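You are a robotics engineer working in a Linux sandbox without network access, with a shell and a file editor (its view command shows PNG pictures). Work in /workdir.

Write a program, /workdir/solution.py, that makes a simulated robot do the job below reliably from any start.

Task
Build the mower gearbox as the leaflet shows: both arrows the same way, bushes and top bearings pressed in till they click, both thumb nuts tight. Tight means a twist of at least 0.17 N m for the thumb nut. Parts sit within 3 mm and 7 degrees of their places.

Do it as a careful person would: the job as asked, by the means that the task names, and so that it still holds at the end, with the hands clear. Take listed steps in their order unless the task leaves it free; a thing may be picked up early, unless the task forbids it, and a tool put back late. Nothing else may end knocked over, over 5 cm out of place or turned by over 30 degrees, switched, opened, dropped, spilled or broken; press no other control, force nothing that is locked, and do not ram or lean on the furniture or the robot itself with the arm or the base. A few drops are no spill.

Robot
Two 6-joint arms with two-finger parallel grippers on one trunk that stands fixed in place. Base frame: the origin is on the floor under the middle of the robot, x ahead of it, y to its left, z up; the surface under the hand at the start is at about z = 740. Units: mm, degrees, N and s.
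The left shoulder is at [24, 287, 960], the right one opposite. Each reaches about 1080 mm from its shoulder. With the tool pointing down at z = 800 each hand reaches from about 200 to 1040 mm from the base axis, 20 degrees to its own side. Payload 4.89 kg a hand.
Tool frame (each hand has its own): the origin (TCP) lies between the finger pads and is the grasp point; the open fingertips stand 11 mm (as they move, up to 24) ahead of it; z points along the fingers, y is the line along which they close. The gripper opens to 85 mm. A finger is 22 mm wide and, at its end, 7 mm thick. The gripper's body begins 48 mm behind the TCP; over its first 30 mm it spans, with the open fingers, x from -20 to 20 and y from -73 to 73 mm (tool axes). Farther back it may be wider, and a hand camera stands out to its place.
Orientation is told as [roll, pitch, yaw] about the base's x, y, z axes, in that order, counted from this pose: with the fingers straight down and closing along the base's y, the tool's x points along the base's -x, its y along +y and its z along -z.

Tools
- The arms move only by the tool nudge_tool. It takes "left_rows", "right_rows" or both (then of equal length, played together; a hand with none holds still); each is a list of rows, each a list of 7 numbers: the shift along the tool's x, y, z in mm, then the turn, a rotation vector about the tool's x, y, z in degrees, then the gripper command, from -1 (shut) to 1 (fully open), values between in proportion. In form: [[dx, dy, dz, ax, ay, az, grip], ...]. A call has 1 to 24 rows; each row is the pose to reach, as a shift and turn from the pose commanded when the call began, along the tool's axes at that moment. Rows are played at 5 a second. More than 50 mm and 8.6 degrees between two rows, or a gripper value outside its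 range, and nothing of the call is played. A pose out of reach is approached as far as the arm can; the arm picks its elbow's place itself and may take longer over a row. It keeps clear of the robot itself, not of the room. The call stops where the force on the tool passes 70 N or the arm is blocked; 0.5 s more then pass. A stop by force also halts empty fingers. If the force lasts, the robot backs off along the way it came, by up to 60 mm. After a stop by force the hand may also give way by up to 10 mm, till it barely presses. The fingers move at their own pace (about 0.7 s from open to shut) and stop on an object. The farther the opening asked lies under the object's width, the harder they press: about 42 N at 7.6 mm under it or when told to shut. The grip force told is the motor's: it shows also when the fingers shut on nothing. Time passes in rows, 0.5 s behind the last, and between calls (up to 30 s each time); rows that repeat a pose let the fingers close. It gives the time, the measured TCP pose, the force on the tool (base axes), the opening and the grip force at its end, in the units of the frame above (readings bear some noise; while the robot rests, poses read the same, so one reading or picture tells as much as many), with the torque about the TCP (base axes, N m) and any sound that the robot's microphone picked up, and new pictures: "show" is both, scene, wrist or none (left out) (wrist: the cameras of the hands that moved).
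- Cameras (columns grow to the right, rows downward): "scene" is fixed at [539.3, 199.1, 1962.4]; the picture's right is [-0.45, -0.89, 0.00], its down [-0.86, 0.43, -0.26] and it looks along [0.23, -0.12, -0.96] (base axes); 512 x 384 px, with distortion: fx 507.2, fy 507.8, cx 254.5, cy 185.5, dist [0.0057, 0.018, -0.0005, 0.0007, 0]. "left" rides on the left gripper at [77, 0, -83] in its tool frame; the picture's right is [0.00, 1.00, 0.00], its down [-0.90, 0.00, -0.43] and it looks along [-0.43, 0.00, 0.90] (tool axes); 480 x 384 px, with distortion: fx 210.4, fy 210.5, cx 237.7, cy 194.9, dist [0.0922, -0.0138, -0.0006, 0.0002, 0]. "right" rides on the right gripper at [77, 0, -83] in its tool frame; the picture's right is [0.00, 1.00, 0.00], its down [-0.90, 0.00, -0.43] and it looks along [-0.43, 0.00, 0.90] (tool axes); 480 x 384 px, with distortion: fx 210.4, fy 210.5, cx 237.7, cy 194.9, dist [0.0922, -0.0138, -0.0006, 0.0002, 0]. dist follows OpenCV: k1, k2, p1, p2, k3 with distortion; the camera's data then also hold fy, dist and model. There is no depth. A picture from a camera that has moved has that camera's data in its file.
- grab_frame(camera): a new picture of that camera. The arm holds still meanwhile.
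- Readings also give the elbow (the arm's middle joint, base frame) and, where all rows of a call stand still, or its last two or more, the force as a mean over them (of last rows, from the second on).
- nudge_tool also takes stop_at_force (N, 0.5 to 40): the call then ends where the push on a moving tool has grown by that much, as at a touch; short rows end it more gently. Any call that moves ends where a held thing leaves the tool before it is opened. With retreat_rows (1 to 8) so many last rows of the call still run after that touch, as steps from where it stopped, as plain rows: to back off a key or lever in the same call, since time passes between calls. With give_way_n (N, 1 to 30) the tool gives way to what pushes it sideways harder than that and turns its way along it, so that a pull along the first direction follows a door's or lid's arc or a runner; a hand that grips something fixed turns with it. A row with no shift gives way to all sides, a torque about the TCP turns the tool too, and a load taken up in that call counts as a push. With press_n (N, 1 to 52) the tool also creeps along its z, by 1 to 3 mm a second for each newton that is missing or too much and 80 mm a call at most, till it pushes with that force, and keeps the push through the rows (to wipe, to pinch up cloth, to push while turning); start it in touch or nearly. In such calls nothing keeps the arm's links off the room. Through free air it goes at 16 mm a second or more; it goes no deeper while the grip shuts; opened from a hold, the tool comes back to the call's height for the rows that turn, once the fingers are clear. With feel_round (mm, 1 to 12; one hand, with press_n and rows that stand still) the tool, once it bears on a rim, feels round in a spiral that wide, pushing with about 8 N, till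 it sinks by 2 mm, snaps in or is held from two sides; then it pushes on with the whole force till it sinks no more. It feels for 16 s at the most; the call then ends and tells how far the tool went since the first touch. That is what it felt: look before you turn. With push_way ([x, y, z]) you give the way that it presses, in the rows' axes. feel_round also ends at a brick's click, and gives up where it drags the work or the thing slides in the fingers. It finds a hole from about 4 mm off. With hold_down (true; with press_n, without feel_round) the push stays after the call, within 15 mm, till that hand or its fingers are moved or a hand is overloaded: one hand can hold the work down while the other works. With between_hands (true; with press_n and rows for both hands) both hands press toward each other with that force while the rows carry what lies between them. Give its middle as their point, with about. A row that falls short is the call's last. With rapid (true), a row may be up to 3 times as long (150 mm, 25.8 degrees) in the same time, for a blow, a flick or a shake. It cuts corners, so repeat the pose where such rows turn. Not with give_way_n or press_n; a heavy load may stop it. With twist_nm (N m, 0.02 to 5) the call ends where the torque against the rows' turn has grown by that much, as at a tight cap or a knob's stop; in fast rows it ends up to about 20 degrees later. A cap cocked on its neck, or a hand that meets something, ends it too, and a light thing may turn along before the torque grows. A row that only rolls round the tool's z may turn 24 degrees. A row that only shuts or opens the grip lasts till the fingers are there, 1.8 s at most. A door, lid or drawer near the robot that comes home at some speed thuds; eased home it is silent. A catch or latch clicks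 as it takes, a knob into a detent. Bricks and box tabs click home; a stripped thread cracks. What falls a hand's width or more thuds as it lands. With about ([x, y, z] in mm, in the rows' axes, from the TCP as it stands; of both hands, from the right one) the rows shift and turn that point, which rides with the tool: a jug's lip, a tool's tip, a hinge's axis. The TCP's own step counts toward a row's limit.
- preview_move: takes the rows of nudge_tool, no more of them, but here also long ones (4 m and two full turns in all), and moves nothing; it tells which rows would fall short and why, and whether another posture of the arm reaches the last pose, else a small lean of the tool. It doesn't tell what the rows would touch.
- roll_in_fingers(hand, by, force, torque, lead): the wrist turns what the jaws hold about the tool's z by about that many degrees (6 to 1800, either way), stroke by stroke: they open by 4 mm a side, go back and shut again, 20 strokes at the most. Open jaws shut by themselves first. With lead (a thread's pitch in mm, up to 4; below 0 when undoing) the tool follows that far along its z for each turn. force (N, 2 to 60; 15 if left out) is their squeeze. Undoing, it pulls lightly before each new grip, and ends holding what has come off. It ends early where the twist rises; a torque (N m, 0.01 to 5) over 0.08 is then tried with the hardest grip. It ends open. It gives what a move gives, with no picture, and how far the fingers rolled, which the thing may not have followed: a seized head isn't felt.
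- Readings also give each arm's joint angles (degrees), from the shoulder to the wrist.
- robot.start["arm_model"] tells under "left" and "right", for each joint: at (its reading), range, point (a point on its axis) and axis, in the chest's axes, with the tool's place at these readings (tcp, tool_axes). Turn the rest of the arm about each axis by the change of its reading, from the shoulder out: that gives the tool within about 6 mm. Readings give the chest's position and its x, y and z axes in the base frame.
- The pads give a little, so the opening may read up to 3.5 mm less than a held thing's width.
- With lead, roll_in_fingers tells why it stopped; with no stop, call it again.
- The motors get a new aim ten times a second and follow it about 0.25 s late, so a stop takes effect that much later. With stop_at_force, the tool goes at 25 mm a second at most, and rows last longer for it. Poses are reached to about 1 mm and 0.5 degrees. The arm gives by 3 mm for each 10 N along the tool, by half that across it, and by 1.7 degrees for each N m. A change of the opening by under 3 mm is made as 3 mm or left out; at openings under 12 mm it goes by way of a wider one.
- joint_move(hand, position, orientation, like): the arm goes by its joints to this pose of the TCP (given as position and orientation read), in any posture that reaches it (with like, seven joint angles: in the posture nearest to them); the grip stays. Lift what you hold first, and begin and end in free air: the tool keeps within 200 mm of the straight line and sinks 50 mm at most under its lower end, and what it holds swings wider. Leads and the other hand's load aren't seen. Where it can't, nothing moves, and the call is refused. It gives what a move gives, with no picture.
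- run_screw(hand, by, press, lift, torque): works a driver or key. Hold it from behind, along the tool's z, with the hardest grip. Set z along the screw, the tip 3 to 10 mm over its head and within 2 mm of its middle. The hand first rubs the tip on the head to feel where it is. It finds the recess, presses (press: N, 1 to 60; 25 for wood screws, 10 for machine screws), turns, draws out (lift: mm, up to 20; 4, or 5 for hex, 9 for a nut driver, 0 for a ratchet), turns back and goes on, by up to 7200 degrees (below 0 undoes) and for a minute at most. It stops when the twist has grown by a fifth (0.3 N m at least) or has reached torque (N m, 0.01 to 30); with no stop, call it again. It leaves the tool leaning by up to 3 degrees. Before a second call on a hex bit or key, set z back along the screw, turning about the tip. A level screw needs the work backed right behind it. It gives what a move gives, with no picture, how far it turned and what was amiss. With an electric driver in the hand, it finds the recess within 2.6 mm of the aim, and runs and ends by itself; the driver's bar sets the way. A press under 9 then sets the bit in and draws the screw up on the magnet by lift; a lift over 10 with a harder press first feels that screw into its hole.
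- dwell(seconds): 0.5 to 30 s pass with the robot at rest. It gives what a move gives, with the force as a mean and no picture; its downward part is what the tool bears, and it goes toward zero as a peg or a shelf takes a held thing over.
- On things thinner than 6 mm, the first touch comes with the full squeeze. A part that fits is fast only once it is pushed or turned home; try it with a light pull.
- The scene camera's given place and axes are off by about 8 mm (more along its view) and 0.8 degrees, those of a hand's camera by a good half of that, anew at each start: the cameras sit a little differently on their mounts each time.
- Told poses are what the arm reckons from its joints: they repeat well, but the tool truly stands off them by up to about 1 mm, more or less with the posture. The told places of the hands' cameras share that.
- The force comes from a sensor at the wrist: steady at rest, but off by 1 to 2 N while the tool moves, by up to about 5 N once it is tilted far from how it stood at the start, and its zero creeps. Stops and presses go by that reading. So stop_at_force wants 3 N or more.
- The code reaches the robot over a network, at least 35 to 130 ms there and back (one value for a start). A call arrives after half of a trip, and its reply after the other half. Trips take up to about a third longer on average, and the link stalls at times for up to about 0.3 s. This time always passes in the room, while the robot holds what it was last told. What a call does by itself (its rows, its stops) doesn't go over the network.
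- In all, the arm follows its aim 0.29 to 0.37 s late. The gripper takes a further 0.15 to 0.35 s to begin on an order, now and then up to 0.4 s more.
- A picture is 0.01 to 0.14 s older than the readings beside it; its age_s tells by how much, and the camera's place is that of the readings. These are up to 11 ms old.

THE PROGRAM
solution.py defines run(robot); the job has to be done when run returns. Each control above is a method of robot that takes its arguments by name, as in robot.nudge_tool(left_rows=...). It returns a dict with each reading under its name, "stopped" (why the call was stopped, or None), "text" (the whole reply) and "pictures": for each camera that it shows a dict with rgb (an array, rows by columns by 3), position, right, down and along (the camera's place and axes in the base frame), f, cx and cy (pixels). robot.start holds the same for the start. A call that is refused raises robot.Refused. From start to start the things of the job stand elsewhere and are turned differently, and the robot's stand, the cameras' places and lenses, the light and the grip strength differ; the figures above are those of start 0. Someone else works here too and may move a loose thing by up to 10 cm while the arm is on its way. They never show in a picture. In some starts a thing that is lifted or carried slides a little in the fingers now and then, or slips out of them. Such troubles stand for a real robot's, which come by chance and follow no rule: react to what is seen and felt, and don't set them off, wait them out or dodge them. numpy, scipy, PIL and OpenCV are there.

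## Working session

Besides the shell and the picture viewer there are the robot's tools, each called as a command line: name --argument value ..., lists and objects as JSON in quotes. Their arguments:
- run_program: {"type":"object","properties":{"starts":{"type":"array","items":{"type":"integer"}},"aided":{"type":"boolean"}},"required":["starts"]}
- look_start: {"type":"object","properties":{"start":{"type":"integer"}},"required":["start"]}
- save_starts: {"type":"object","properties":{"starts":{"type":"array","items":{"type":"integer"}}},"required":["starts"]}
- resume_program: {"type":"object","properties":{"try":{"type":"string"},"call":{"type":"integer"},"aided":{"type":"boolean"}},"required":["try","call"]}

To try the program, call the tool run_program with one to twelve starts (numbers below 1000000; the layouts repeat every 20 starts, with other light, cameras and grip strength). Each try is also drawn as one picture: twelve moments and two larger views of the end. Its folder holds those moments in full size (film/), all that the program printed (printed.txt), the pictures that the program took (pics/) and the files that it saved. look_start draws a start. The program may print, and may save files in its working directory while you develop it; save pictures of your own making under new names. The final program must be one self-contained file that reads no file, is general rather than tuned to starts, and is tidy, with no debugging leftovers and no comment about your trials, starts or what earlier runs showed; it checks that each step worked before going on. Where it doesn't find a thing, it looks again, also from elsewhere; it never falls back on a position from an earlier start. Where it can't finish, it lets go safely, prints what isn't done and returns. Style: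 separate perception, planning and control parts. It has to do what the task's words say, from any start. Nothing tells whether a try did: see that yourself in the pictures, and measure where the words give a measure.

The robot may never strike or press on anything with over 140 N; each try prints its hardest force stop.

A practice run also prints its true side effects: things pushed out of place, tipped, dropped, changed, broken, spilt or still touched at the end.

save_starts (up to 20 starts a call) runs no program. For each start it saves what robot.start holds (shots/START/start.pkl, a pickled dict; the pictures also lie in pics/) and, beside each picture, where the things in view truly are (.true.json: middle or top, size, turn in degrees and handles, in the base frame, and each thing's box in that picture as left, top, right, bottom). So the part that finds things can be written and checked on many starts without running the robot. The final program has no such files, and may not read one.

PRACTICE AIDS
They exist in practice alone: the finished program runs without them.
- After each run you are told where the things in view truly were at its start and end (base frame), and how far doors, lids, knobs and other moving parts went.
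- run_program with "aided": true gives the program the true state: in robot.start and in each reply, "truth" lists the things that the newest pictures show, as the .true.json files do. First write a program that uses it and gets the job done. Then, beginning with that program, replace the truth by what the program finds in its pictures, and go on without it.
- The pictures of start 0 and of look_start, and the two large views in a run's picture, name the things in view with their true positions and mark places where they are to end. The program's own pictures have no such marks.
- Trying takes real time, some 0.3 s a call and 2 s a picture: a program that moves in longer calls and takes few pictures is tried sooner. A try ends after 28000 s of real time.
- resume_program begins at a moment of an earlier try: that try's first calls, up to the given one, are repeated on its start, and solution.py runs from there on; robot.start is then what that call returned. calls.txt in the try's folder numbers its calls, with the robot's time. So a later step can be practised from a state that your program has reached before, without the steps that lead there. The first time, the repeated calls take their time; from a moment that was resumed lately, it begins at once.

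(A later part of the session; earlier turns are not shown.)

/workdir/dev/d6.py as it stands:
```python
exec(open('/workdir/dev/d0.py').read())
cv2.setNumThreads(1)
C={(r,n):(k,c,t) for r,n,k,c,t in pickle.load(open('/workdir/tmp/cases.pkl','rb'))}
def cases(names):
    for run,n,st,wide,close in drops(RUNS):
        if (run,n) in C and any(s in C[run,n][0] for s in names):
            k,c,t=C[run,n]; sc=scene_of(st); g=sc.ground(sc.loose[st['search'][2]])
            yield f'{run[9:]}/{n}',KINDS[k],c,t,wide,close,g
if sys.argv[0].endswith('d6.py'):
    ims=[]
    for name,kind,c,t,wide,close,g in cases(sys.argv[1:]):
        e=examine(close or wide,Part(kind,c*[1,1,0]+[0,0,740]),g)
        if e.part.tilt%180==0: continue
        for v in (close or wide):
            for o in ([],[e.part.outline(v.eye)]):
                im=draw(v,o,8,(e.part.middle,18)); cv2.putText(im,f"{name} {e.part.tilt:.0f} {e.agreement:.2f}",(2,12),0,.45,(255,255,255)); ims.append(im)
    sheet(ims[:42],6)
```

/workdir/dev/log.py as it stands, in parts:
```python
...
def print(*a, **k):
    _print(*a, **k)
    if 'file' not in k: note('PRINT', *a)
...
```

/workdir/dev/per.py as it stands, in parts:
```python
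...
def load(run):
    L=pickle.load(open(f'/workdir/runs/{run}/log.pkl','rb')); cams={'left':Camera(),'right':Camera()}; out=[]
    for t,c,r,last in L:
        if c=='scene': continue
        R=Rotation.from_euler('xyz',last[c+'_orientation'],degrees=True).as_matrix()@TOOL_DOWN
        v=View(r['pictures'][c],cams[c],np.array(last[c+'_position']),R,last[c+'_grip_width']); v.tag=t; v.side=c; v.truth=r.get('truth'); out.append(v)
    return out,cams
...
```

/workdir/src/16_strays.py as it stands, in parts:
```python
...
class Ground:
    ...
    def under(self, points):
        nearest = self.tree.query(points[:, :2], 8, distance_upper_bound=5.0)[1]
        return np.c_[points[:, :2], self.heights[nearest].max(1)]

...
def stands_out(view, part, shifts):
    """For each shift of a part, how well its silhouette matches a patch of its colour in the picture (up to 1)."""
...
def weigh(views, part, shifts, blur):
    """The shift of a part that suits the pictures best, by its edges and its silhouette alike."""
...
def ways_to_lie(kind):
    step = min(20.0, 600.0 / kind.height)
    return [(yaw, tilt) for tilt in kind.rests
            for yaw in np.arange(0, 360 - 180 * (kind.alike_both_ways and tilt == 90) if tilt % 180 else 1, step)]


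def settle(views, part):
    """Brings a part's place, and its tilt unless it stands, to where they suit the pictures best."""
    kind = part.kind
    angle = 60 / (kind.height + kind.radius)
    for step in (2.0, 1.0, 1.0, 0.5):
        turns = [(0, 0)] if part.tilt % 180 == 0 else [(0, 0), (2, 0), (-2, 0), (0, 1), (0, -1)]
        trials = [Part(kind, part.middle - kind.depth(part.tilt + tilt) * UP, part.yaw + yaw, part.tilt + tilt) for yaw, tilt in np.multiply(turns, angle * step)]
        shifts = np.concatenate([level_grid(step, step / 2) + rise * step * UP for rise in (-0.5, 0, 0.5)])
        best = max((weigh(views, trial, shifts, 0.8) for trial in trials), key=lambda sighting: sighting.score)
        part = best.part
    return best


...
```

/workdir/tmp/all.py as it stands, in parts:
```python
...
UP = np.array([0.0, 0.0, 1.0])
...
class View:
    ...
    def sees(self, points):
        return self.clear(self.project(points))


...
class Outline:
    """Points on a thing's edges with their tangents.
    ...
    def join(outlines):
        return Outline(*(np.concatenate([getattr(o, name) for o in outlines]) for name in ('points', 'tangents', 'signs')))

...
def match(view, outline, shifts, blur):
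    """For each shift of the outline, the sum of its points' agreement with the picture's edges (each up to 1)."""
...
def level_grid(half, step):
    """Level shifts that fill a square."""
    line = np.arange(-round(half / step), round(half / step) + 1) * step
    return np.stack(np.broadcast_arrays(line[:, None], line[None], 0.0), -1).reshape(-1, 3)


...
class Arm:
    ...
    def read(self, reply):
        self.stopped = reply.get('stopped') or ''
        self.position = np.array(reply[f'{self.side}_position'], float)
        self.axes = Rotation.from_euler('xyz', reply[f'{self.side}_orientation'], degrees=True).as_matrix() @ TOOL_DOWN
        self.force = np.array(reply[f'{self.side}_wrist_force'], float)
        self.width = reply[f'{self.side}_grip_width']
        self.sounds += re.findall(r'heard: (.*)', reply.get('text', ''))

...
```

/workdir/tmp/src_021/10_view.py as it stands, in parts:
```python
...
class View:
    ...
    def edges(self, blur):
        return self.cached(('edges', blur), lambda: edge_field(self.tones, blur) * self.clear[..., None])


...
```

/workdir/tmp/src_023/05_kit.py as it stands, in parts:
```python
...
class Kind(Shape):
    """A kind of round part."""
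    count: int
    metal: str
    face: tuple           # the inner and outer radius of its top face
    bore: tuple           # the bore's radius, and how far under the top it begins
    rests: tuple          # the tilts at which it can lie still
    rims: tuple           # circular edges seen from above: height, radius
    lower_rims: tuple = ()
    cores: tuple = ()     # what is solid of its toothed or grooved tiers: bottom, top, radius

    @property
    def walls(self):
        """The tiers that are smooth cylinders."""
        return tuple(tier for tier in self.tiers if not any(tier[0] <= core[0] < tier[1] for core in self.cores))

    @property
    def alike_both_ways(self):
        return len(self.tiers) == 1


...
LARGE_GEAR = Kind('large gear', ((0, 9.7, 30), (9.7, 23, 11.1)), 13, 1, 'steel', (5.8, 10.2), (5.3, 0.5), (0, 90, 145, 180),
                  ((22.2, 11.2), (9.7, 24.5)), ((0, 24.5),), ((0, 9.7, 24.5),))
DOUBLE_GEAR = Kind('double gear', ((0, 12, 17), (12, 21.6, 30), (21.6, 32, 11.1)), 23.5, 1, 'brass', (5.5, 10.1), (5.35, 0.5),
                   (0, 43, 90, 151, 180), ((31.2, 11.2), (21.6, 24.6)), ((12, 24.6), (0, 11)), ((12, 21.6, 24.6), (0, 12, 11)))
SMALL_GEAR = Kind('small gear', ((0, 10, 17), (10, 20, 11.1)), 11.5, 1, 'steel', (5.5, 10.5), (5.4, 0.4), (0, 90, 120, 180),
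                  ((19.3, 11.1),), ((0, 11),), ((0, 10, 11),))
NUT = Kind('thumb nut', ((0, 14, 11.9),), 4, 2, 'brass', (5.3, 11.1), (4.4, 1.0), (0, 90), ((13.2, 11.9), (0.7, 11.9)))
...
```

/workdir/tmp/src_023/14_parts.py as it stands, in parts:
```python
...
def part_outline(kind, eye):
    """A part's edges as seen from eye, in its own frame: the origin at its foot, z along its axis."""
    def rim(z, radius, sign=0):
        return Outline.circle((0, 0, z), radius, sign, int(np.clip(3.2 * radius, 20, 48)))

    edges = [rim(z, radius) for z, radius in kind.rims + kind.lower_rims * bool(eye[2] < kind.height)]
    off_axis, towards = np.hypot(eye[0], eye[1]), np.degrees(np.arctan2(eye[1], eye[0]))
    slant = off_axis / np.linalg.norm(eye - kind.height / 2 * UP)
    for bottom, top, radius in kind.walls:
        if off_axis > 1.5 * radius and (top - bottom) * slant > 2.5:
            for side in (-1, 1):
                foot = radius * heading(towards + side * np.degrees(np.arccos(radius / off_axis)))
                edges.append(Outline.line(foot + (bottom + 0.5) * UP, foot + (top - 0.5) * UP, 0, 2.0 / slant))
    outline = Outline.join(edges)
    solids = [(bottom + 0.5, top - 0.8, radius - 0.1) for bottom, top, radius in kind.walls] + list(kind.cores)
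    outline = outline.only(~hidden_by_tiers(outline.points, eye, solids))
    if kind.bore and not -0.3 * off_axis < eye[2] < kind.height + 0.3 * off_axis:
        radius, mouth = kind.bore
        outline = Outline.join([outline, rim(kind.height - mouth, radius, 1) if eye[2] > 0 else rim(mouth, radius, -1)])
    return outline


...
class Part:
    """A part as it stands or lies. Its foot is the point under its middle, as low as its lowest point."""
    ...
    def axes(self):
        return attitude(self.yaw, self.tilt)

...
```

View /workdir/tmp/a.png

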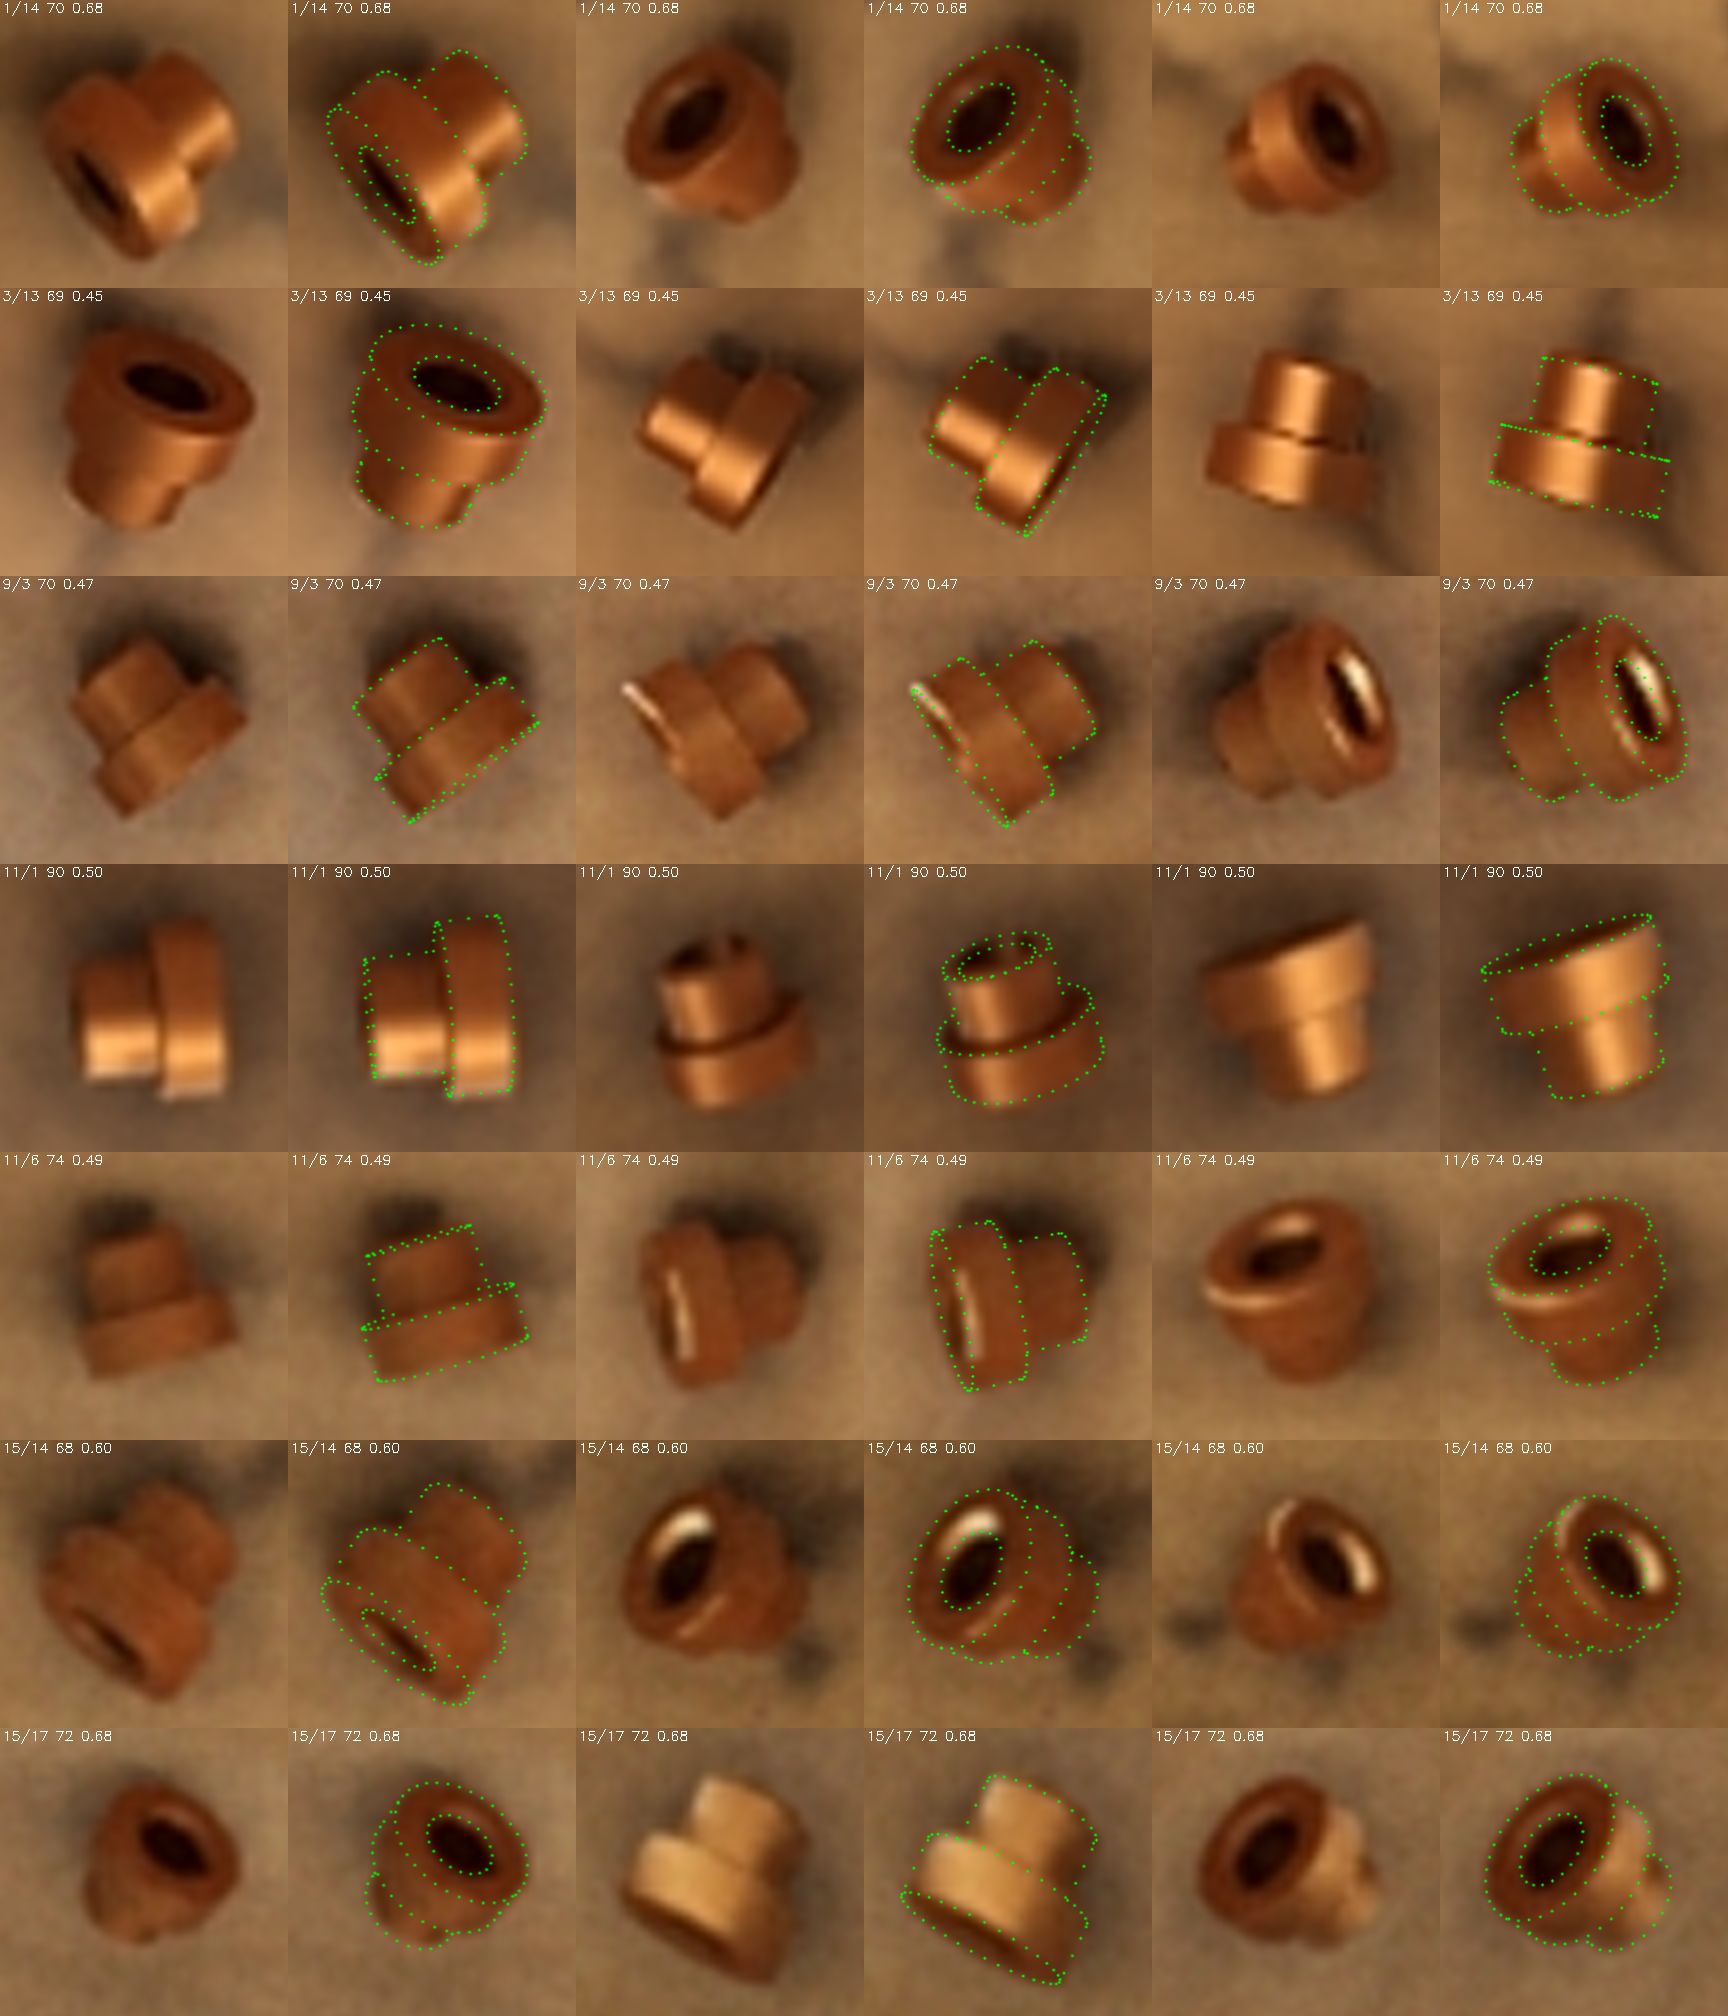

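```bash
cd /workdir; python3 - <<'E'
import re
p='src/05_kit.py'; s=open(p).read()
s=s.replace("""    cores: tuple = ()     # what is solid of its toothed or grooved tiers: bottom, top, radius
""","""    cores: tuple = ()     # what is solid of its toothed or grooved tiers: bottom, top, radius
    toothed: bool = False
""")
s=s.replace("((0, 24.5),), ((0, 9.7, 24.5),))","((0, 24.5),), ((0, 9.7, 24.5),), True)").replace("((12, 21.6, 24.6), (0, 12, 11)))","((12, 21.6, 24.6), (0, 12, 11)), True)").replace("((0, 11),), ((0, 10, 11),))","((0, 11),), ((0, 10, 11),), True)")
open(p,'w').write(s)
p='src/14_parts.py'; s=open(p).read()
s=s.replace("""    outline = Outline.join(edges)
    solids =""","""    for bottom, top, radius in kind.cores * kind.toothed:
        teeth = rim(top if eye[2] > top else bottom, radius + 3)
        edges.append(replace(teeth, tangents=np.cross(teeth.tangents, UP)))
    outline = Outline.join(edges)
    solids =""")
open(p,'w').write(s)
E
cat > dev/d7.py <<'E'
exec(open('/workdir/dev/d6.py').read())
out=[]
def parts_(views,part):
    e=c=0
    for v in views:
        o=part.outline(v.eye); e+=match(v,o,np.zeros((1,3)),0.8)[0]; c+=v.sees(o.points).sum()
    return e/len(views),c/len(views),np.mean([stands_out(v,part,np.zeros((1,3)))[0] for v in views])
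for name,kind,c,t,wide,close,g in cases(sys.argv[2:]):
    for vs,tag in ((wide,'w'),(close,'c')):
        if not vs: continue
        feet=g.under(c+level_grid(6,1.5)); m=feet.mean(0); rows=[]
        for tilt in kind.rests:
            S=sorted((weigh(vs,Part(kind,m,*w),feet-m,1.5) for w in ways_to_lie(kind) if w[1]==tilt),key=lambda s:-s.score)
            ch=[]
            for s in S:
                if all(s.part.axes[:,2]@o.axes[:,2]<0.7 for o in ch) and len(ch)<2: ch.append(s.part)
            for p in ch:
                p=settle(vs,p).part; rows.append((tilt,p.yaw,p.tilt,*parts_(vs,p)))
        out.append((name,kind.name,t,tag,rows))
pickle.dump(out,open(f'/workdir/tmp/b{sys.argv[1]}.pkl','wb'))
E
python3 - <<'E'
p='/workdir/src/16_strays.py'; s=open(p).read()
s=s.replace("""        turns = [(0, 0)] if part.tilt % 180 == 0 else [(0, 0), (2, 0), (-2, 0), (0, 1), (0, -1)]
""","""        turns, rises = ([(0, 0), (2, 0), (-2, 0), (0, 1), (0, -1)], (-0.5, 0, 0.5)) if part.tilt % 180 else ([(0, 0)], (0,))
""").replace("for rise in (-0.5, 0, 0.5)])","for rise in rises])")
open(p,'w').write(s)
E
export OMP_NUM_THREADS=1 OPENBLAS_NUM_THREADS=1; python3 dev/d7.py 1 gear pulley nut & python3 dev/d7.py 2 bush bearing dowel spacer; wait
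cat > dev/d8.py <<'E'
import pickle,numpy as np
R=pickle.load(open('/workdir/tmp/b1.pkl','rb'))+pickle.load(open('/workdir/tmp/b2.pkl','rb'))
for name,k,t,tag,rows in sorted(R,key=lambda r:(r[1],r[2] or 0)):
    n=max(r[4] for r in rows)
    sc=lambda r:(r[3]-.3*r[4])/n+r[5]
    rows=sorted(rows,key=lambda r:-sc(r)); b=rows[0]
    ax=lambda r:np.array([np.cos(np.radians(r[1]))*np.sin(np.radians(r[2])),np.sin(np.radians(r[1]))*np.sin(np.radians(r[2])),np.cos(np.radians(r[2]))])
    o=[r for r in rows if (abs if k in('dowel','spacer','thumb nut') else float)(ax(r)@ax(b))<.8][0]
    print(f"{k[:9]:9} {name:5} {tag} T{t} | {b[2]:3.0f} e{b[3]/b[4]:.2f} n{b[4]:3.0f} c{b[5]:.2f} S{sc(b):.2f} | {o[2]:3.0f} e{o[3]/o[4]:.2f} n{o[4]:3.0f} c{o[5]:.2f} | m {sc(b)-sc(o):.2f}")
E
python3 dev/d8.py | awk '{printf "%-84s", $0} NR%2==0{print ""}'
```

```text
bush      3/11  w T0 |   0 e0.86 n 73 c0.78 S1.19 | 180 e0.75 n 99 c0.71 | m 0.04   bush      8/2   w T0 |   0 e0.87 n 75 c0.79 S1.22 | 180 e0.72 n101 c0.69 | m 0.11   
bush      8/11  w T0 |   0 e0.79 n 73 c0.82 S1.17 | 180 e0.68 n 99 c0.77 | m 0.03   bush      8/17  w T0 |   0 e0.83 n 73 c0.81 S1.20 | 180 e0.72 n 99 c0.74 | m 0.04   
bush      11/9  w T0 |   0 e0.75 n 75 c0.69 S1.03 |  61 e0.49 n 95 c0.74 | m 0.11   bush      15/11 w T0 |   0 e0.79 n 75 c0.81 S1.17 | 180 e0.68 n101 c0.77 | m 0.02   
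bush      1/14  w T70 |  70 e0.68 n 97 c0.88 S1.25 |   0 e0.41 n 77 c0.73 | m 0.43  bush      3/13  w T70 |  69 e0.45 n 90 c0.84 S0.98 |  68 e0.41 n 96 c0.79 | m 0.08  
bush      9/3   w T70 |  70 e0.47 n 89 c0.85 S1.00 |  63 e0.35 n 91 c0.86 | m 0.09  bush      11/6  w T70 |  74 e0.49 n 89 c0.88 S1.05 |  70 e0.32 n 92 c0.87 | m 0.16  
bush      15/14 w T70 |  68 e0.60 n 96 c0.83 S1.13 |   0 e0.44 n 79 c0.68 | m 0.34  bush      15/17 w T70 |  72 e0.68 n 91 c0.89 S1.25 |   0 e0.48 n 78 c0.75 | m 0.36  
bush      11/1  w T90 |  90 e0.50 n 90 c0.87 S1.06 |   0 e0.37 n 75 c0.77 | m 0.23  bush      9/12  w T149 |  61 e0.48 n 95 c0.80 S0.98 | 180 e0.45 n 97 c0.80 | m 0.02 
bush      1/16  w T180 | 180 e0.67 n 98 c0.86 S1.23 |   0 e0.53 n 78 c0.70 | m 0.35 bush      1/16  c T180 | 180 e0.75 n 96 c0.88 S1.33 |   0 e0.54 n 80 c0.59 | m 0.55 
bush      1/17  w T180 | 180 e0.70 n 98 c0.87 S1.27 |   0 e0.62 n 74 c0.71 | m 0.31 bush      1/17  c T180 | 180 e0.75 n 96 c0.91 S1.36 |   0 e0.55 n 80 c0.63 | m 0.53 
bush      3/6   w T180 | 180 e0.75 n 98 c0.83 S1.28 |  65 e0.36 n 95 c0.77 | m 0.45 bush      3/6   c T180 | 180 e0.77 n 97 c0.87 S1.35 |  64 e0.30 n 84 c0.76 | m 0.59 
double ge 1/13  w T0 |   0 e0.45 n153 c0.55 S0.66 |  43 e0.27 n154 c0.56 | m 0.12   double ge 3/10  w T0 |   0 e0.43 n156 c0.59 S0.68 | 180 e0.22 n216 c0.59 | m 0.17   
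double ge 8/9   w T0 |   0 e0.45 n153 c0.58 S0.69 | 180 e0.28 n215 c0.55 | m 0.16   double ge 9/17  w T0 |   0 e0.36 n155 c0.69 S0.73 | 180 e0.22 n210 c0.67 | m 0.14   
double ge 15/2  w T0 |  42 e0.16 n107 c0.47 S0.36 | 148 e0.16 n148 c0.45 | m 0.06   dowel     1/4   w T90 |  88 e0.43 n 51 c0.90 S1.03 |   0 e0.18 n 53 c0.56 | m 0.58  
dowel     1/4   c T90 |  86 e0.48 n 61 c0.88 S1.06 |   0 e0.18 n 57 c0.52 | m 0.65  dowel     1/10  w T90 |  88 e0.41 n 58 c0.89 S1.00 |   0 e0.09 n 56 c0.60 | m 0.61  
dowel     1/10  c T90 |  88 e0.47 n 64 c0.87 S1.04 |   0 e0.06 n 59 c0.55 | m 0.71  dowel     3/3   w T90 |  88 e0.48 n 55 c0.85 S1.02 |   0 e0.17 n 58 c0.55 | m 0.60  
dowel     3/3   c T90 |  90 e0.58 n 61 c0.84 S1.13 |   0 e0.20 n 60 c0.48 | m 0.75  dowel     3/4   w T90 |  84 e0.55 n 57 c0.87 S1.12 |  90 e0.18 n 51 c0.64 | m 0.58  
dowel     3/4   c T90 |  89 e0.62 n 64 c0.84 S1.16 |   0 e0.13 n 60 c0.56 | m 0.76  dowel     8/1   w T90 |  85 e0.57 n 55 c0.91 S1.17 |   0 e0.09 n 57 c0.61 | m 0.76  
dowel     8/1   c T90 |  87 e0.66 n 58 c0.91 S1.26 |   0 e0.14 n 60 c0.57 | m 0.84  dowel     8/12  w T90 |  82 e0.39 n 48 c0.87 S0.96 |  90 e0.21 n 51 c0.63 | m 0.41  
dowel     8/12  c T90 |  89 e0.47 n 52 c0.88 S1.03 |  92 e0.19 n 58 c0.48 | m 0.66  dowel     9/4   w T90 |  82 e0.43 n 51 c0.88 S1.00 |   0 e0.03 n 53 c0.58 | m 0.69  
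dowel     9/4   c T90 |  88 e0.53 n 58 c0.89 S1.12 |   0 e0.14 n 57 c0.57 | m 0.71  dowel     9/15  w T90 |  84 e0.51 n 61 c0.84 S1.05 |   0 e0.15 n 56 c0.60 | m 0.59  
dowel     9/15  c T90 |  89 e0.53 n 55 c0.87 S1.09 |   0 e0.16 n 58 c0.55 | m 0.67  dowel     11/0  w T90 |  87 e0.37 n 58 c0.84 S0.91 |   0 e0.06 n 57 c0.57 | m 0.58  
dowel     11/0  c T90 |  88 e0.47 n 58 c0.77 S0.92 |   0 e0.15 n 61 c0.45 | m 0.61  dowel     11/10 w T90 |  96 e0.40 n 41 c0.53 S0.63 |   0 e0.24 n 43 c0.18 | m 0.51  
dowel     11/10 c T90 |  93 e0.46 n 58 c0.83 S0.99 |   0 e0.09 n 60 c0.55 | m 0.65  dowel     15/7  w T90 |  94 e0.49 n 55 c0.83 S1.02 |  90 e0.17 n 51 c0.64 | m 0.49  
dowel     15/7  c T90 |  89 e0.62 n 64 c0.84 S1.16 |   0 e0.19 n 61 c0.59 | m 0.67  dowel     15/13 w T90 |  93 e0.49 n 58 c0.91 S1.10 |   0 e0.15 n 57 c0.67 | m 0.58  
dowel     15/13 c T90 |  94 e0.63 n 57 c0.92 S1.23 |   0 e0.13 n 60 c0.56 | m 0.83  large gea 1/0   w T0 |   0 e0.40 n156 c0.76 S0.86 | 180 e0.28 n136 c0.71 | m 0.17   
large gea 3/1   w T0 |   0 e0.49 n154 c0.70 S0.89 | 180 e0.31 n134 c0.70 | m 0.18   large gea 8/6   w T0 |   0 e0.54 n155 c0.65 S0.89 | 180 e0.26 n135 c0.61 | m 0.31   
large gea 9/7   w T0 |   0 e0.54 n155 c0.66 S0.90 | 180 e0.32 n135 c0.66 | m 0.22   large gea 15/9  w T0 |   0 e0.49 n155 c0.66 S0.85 | 180 e0.27 n135 c0.64 | m 0.23   
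pulley    1/9   w T0 |   0 e0.74 n143 c0.89 S1.33 | 180 e0.89 n 61 c0.86 | m 0.22   pulley    3/9   w T0 |   0 e0.80 n140 c0.85 S1.35 | 180 e0.89 n 60 c0.81 | m 0.29   
pulley    8/4   w T0 |   0 e0.84 n142 c0.90 S1.44 | 180 e0.94 n 61 c0.87 | m 0.30   pulley    9/13  w T0 |   0 e0.80 n142 c0.91 S1.41 | 180 e0.93 n 60 c0.87 | m 0.27   
pulley    11/16 w T0 |   0 e0.79 n142 c0.85 S1.34 | 180 e0.95 n 60 c0.82 | m 0.24   pulley    15/5  w T0 |   0 e0.75 n142 c0.85 S1.30 | 180 e0.93 n 61 c0.82 | m 0.21   
small gea 1/6   w T0 |   0 e0.43 n 97 c0.67 S0.77 | 180 e0.28 n119 c0.68 | m 0.11   small gea 3/7   w T0 |   0 e0.56 n 93 c0.68 S0.88 | 180 e0.33 n119 c0.68 | m 0.17   
small gea 8/16  w T0 |   0 e0.53 n 95 c0.64 S0.82 | 180 e0.36 n118 c0.64 | m 0.12   small gea 9/10  w T0 |   0 e0.52 n 95 c0.57 S0.74 | 180 e0.37 n120 c0.57 | m 0.10   
small gea 11/15 w T0 |   0 e0.49 n 98 c0.67 S0.82 | 180 e0.34 n119 c0.66 | m 0.11   small gea 15/0  w T0 |   0 e0.45 n 95 c0.75 S0.87 | 180 e0.31 n119 c0.74 | m 0.12   
spacer    8/14  w T0 |   0 e0.80 n 67 c0.78 S1.28 | 103 e0.53 n 68 c0.60 | m 0.44   spacer    8/14  c T0 |   0 e0.88 n 66 c0.82 S1.40 |  87 e0.39 n 57 c0.72 | m 0.61   
spacer    11/3  w T90 |  89 e0.57 n 53 c0.86 S1.07 |  90 e0.25 n 46 c0.82 | m 0.28  spacer    15/10 w T90 |  86 e0.65 n 50 c0.93 S1.20 |  84 e0.26 n 46 c0.86 | m 0.37  
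spacer    1/7   w T180 |   0 e0.94 n 65 c0.84 S1.48 |  90 e0.29 n 56 c0.77 | m 0.73 spacer    1/7   c T180 |   0 e0.92 n 66 c0.87 S1.50 |  84 e0.37 n 46 c0.79 | m 0.65 
spacer    3/12  w T180 |   0 e0.84 n 67 c0.76 S1.29 | 103 e0.51 n 69 c0.65 | m 0.43 spacer    3/12  c T180 |   0 e0.89 n 66 c0.79 S1.38 |  87 e0.37 n 57 c0.69 | m 0.63 
spacer    9/5   w T180 |   0 e0.80 n 64 c0.26 S0.76 |  91 e0.39 n 50 c0.27 | m 0.42 spacer    9/5   c T180 |   0 e0.75 n 66 c0.20 S0.65 |  90 e0.30 n 52 c0.28 | m 0.37 
thumb nut 1/2   w TNone |   0 e0.83 n 79 c0.88 S1.38 |  80 e0.24 n 84 c0.82 | m 0.62thumb nut 1/11  w TNone |   0 e0.87 n 81 c0.90 S1.47 |  83 e0.33 n 70 c0.78 | m 0.66
thumb nut 3/0   w TNone |   0 e0.88 n 81 c0.92 S1.50 |  90 e0.34 n 70 c0.80 | m 0.67thumb nut 3/17  w TNone |   0 e0.85 n 81 c0.91 S1.46 |  91 e0.32 n 70 c0.78 | m 0.66
thumb nut 8/5   w TNone |   0 e0.84 n 81 c0.85 S1.39 |  85 e0.33 n 70 c0.80 | m 0.56thumb nut 8/10  w TNone |   0 e0.90 n 78 c0.83 S1.43 |  96 e0.28 n 71 c0.73 | m 0.72
thumb nut 9/1   w TNone |   0 e0.83 n 81 c0.86 S1.39 |  89 e0.34 n 65 c0.81 | m 0.55thumb nut 9/14  w TNone |  89 e0.56 n 77 c0.87 S1.12 |   0 e0.31 n 79 c0.75 | m 0.36
thumb nut 11/17 w TNone |   0 e0.85 n 81 c0.91 S1.45 |  95 e0.30 n 71 c0.81 | m 0.64thumb nut 15/4  w TNone |  88 e0.52 n 77 c0.92 S1.13 |   0 e0.26 n 82 c0.84 | m 0.33
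top beari 1/5   w TNone |   0 e0.85 n115 c0.84 S1.38 | 180 e0.85 n111 c0.70 | m 0.16top beari 1/8   w TNone | 180 e0.80 n109 c0.88 S1.35 |   0 e0.70 n112 c0.86 | m 0.10
top beari 3/5   w TNone |  66 e0.64 n120 c0.72 S1.06 |   0 e0.41 n112 c0.70 | m 0.25top beari 3/15  w T0 |   0 e0.93 n109 c0.86 S1.45 | 180 e0.94 n108 c0.77 | m 0.09   
top beari 3/15  c T0 |   0 e0.91 n111 c0.86 S1.47 | 180 e0.85 n108 c0.68 | m 0.25   top beari 8/3   w T0 |   0 e0.90 n114 c0.86 S1.43 | 180 e0.88 n111 c0.81 | m 0.08   
top beari 8/3   c T0 |   0 e0.89 n114 c0.87 S1.46 | 180 e0.87 n110 c0.73 | m 0.18   top beari 8/8   w T0 |   0 e0.90 n110 c0.88 S1.44 | 180 e0.91 n109 c0.81 | m 0.07   
top beari 8/8   c T0 |   0 e0.87 n114 c0.90 S1.48 | 180 e0.85 n111 c0.79 | m 0.15   top beari 9/2   w T0 | 180 e0.91 n109 c-0.14 S0.42 |   0 e0.89 n110 c-0.15 | m 0.02 
top beari 9/2   c T0 |   0 e0.87 n112 c-0.05 S0.49 | 180 e0.86 n109 c-0.05 | m 0.01 top beari 9/6   w TNone |  59 e0.51 n113 c0.74 S0.93 | 180 e0.37 n111 c0.68 | m 0.19
top beari 11/8  w TNone |  90 e0.68 n107 c0.66 S1.01 |   0 e0.43 n117 c0.63 | m 0.24top beari 11/14 w TNone | 180 e0.78 n109 c0.89 S1.33 |   0 e0.76 n108 c0.87 | m 0.03
top beari 15/3  w TNone | 180 e0.79 n110 c0.85 S1.30 |   0 e0.69 n112 c0.82 | m 0.11top beari 15/6  w T0 |   0 e0.88 n116 c0.85 S1.43 | 180 e0.89 n112 c0.74 | m 0.13   
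top beari 15/6  c T0 |   0 e0.90 n113 c0.89 S1.48 | 180 e0.86 n111 c0.71 | m 0.22   top beari 15/16 w TNone | 180 e0.74 n109 c0.76 S1.16 |   0 e0.65 n113 c0.75 | m 0.08
top beari 8/15  w T63 |  62 e0.43 n113 c0.87 S1.00 |   0 e0.36 n115 c0.80 | m 0.15  top beari 11/7  w T63 |  61 e0.60 n119 c0.66 S0.96 | 180 e0.49 n109 c0.65 | m 0.14  
top beari 1/3   w T180 | 180 e0.84 n110 c0.85 S1.34 |   0 e0.77 n113 c0.84 | m 0.05 top beari 1/3   c T180 | 180 e0.79 n108 c0.85 S1.33 |   0 e0.66 n111 c0.79 | m 0.17 
top beari 9/0   w T180 | 180 e0.82 n109 c0.84 S1.32 |   0 e0.74 n114 c0.81 | m 0.09 top beari 9/0   c T180 | 180 e0.82 n107 c0.84 S1.32 |   0 e0.69 n111 c0.79 | m 0.15 
```

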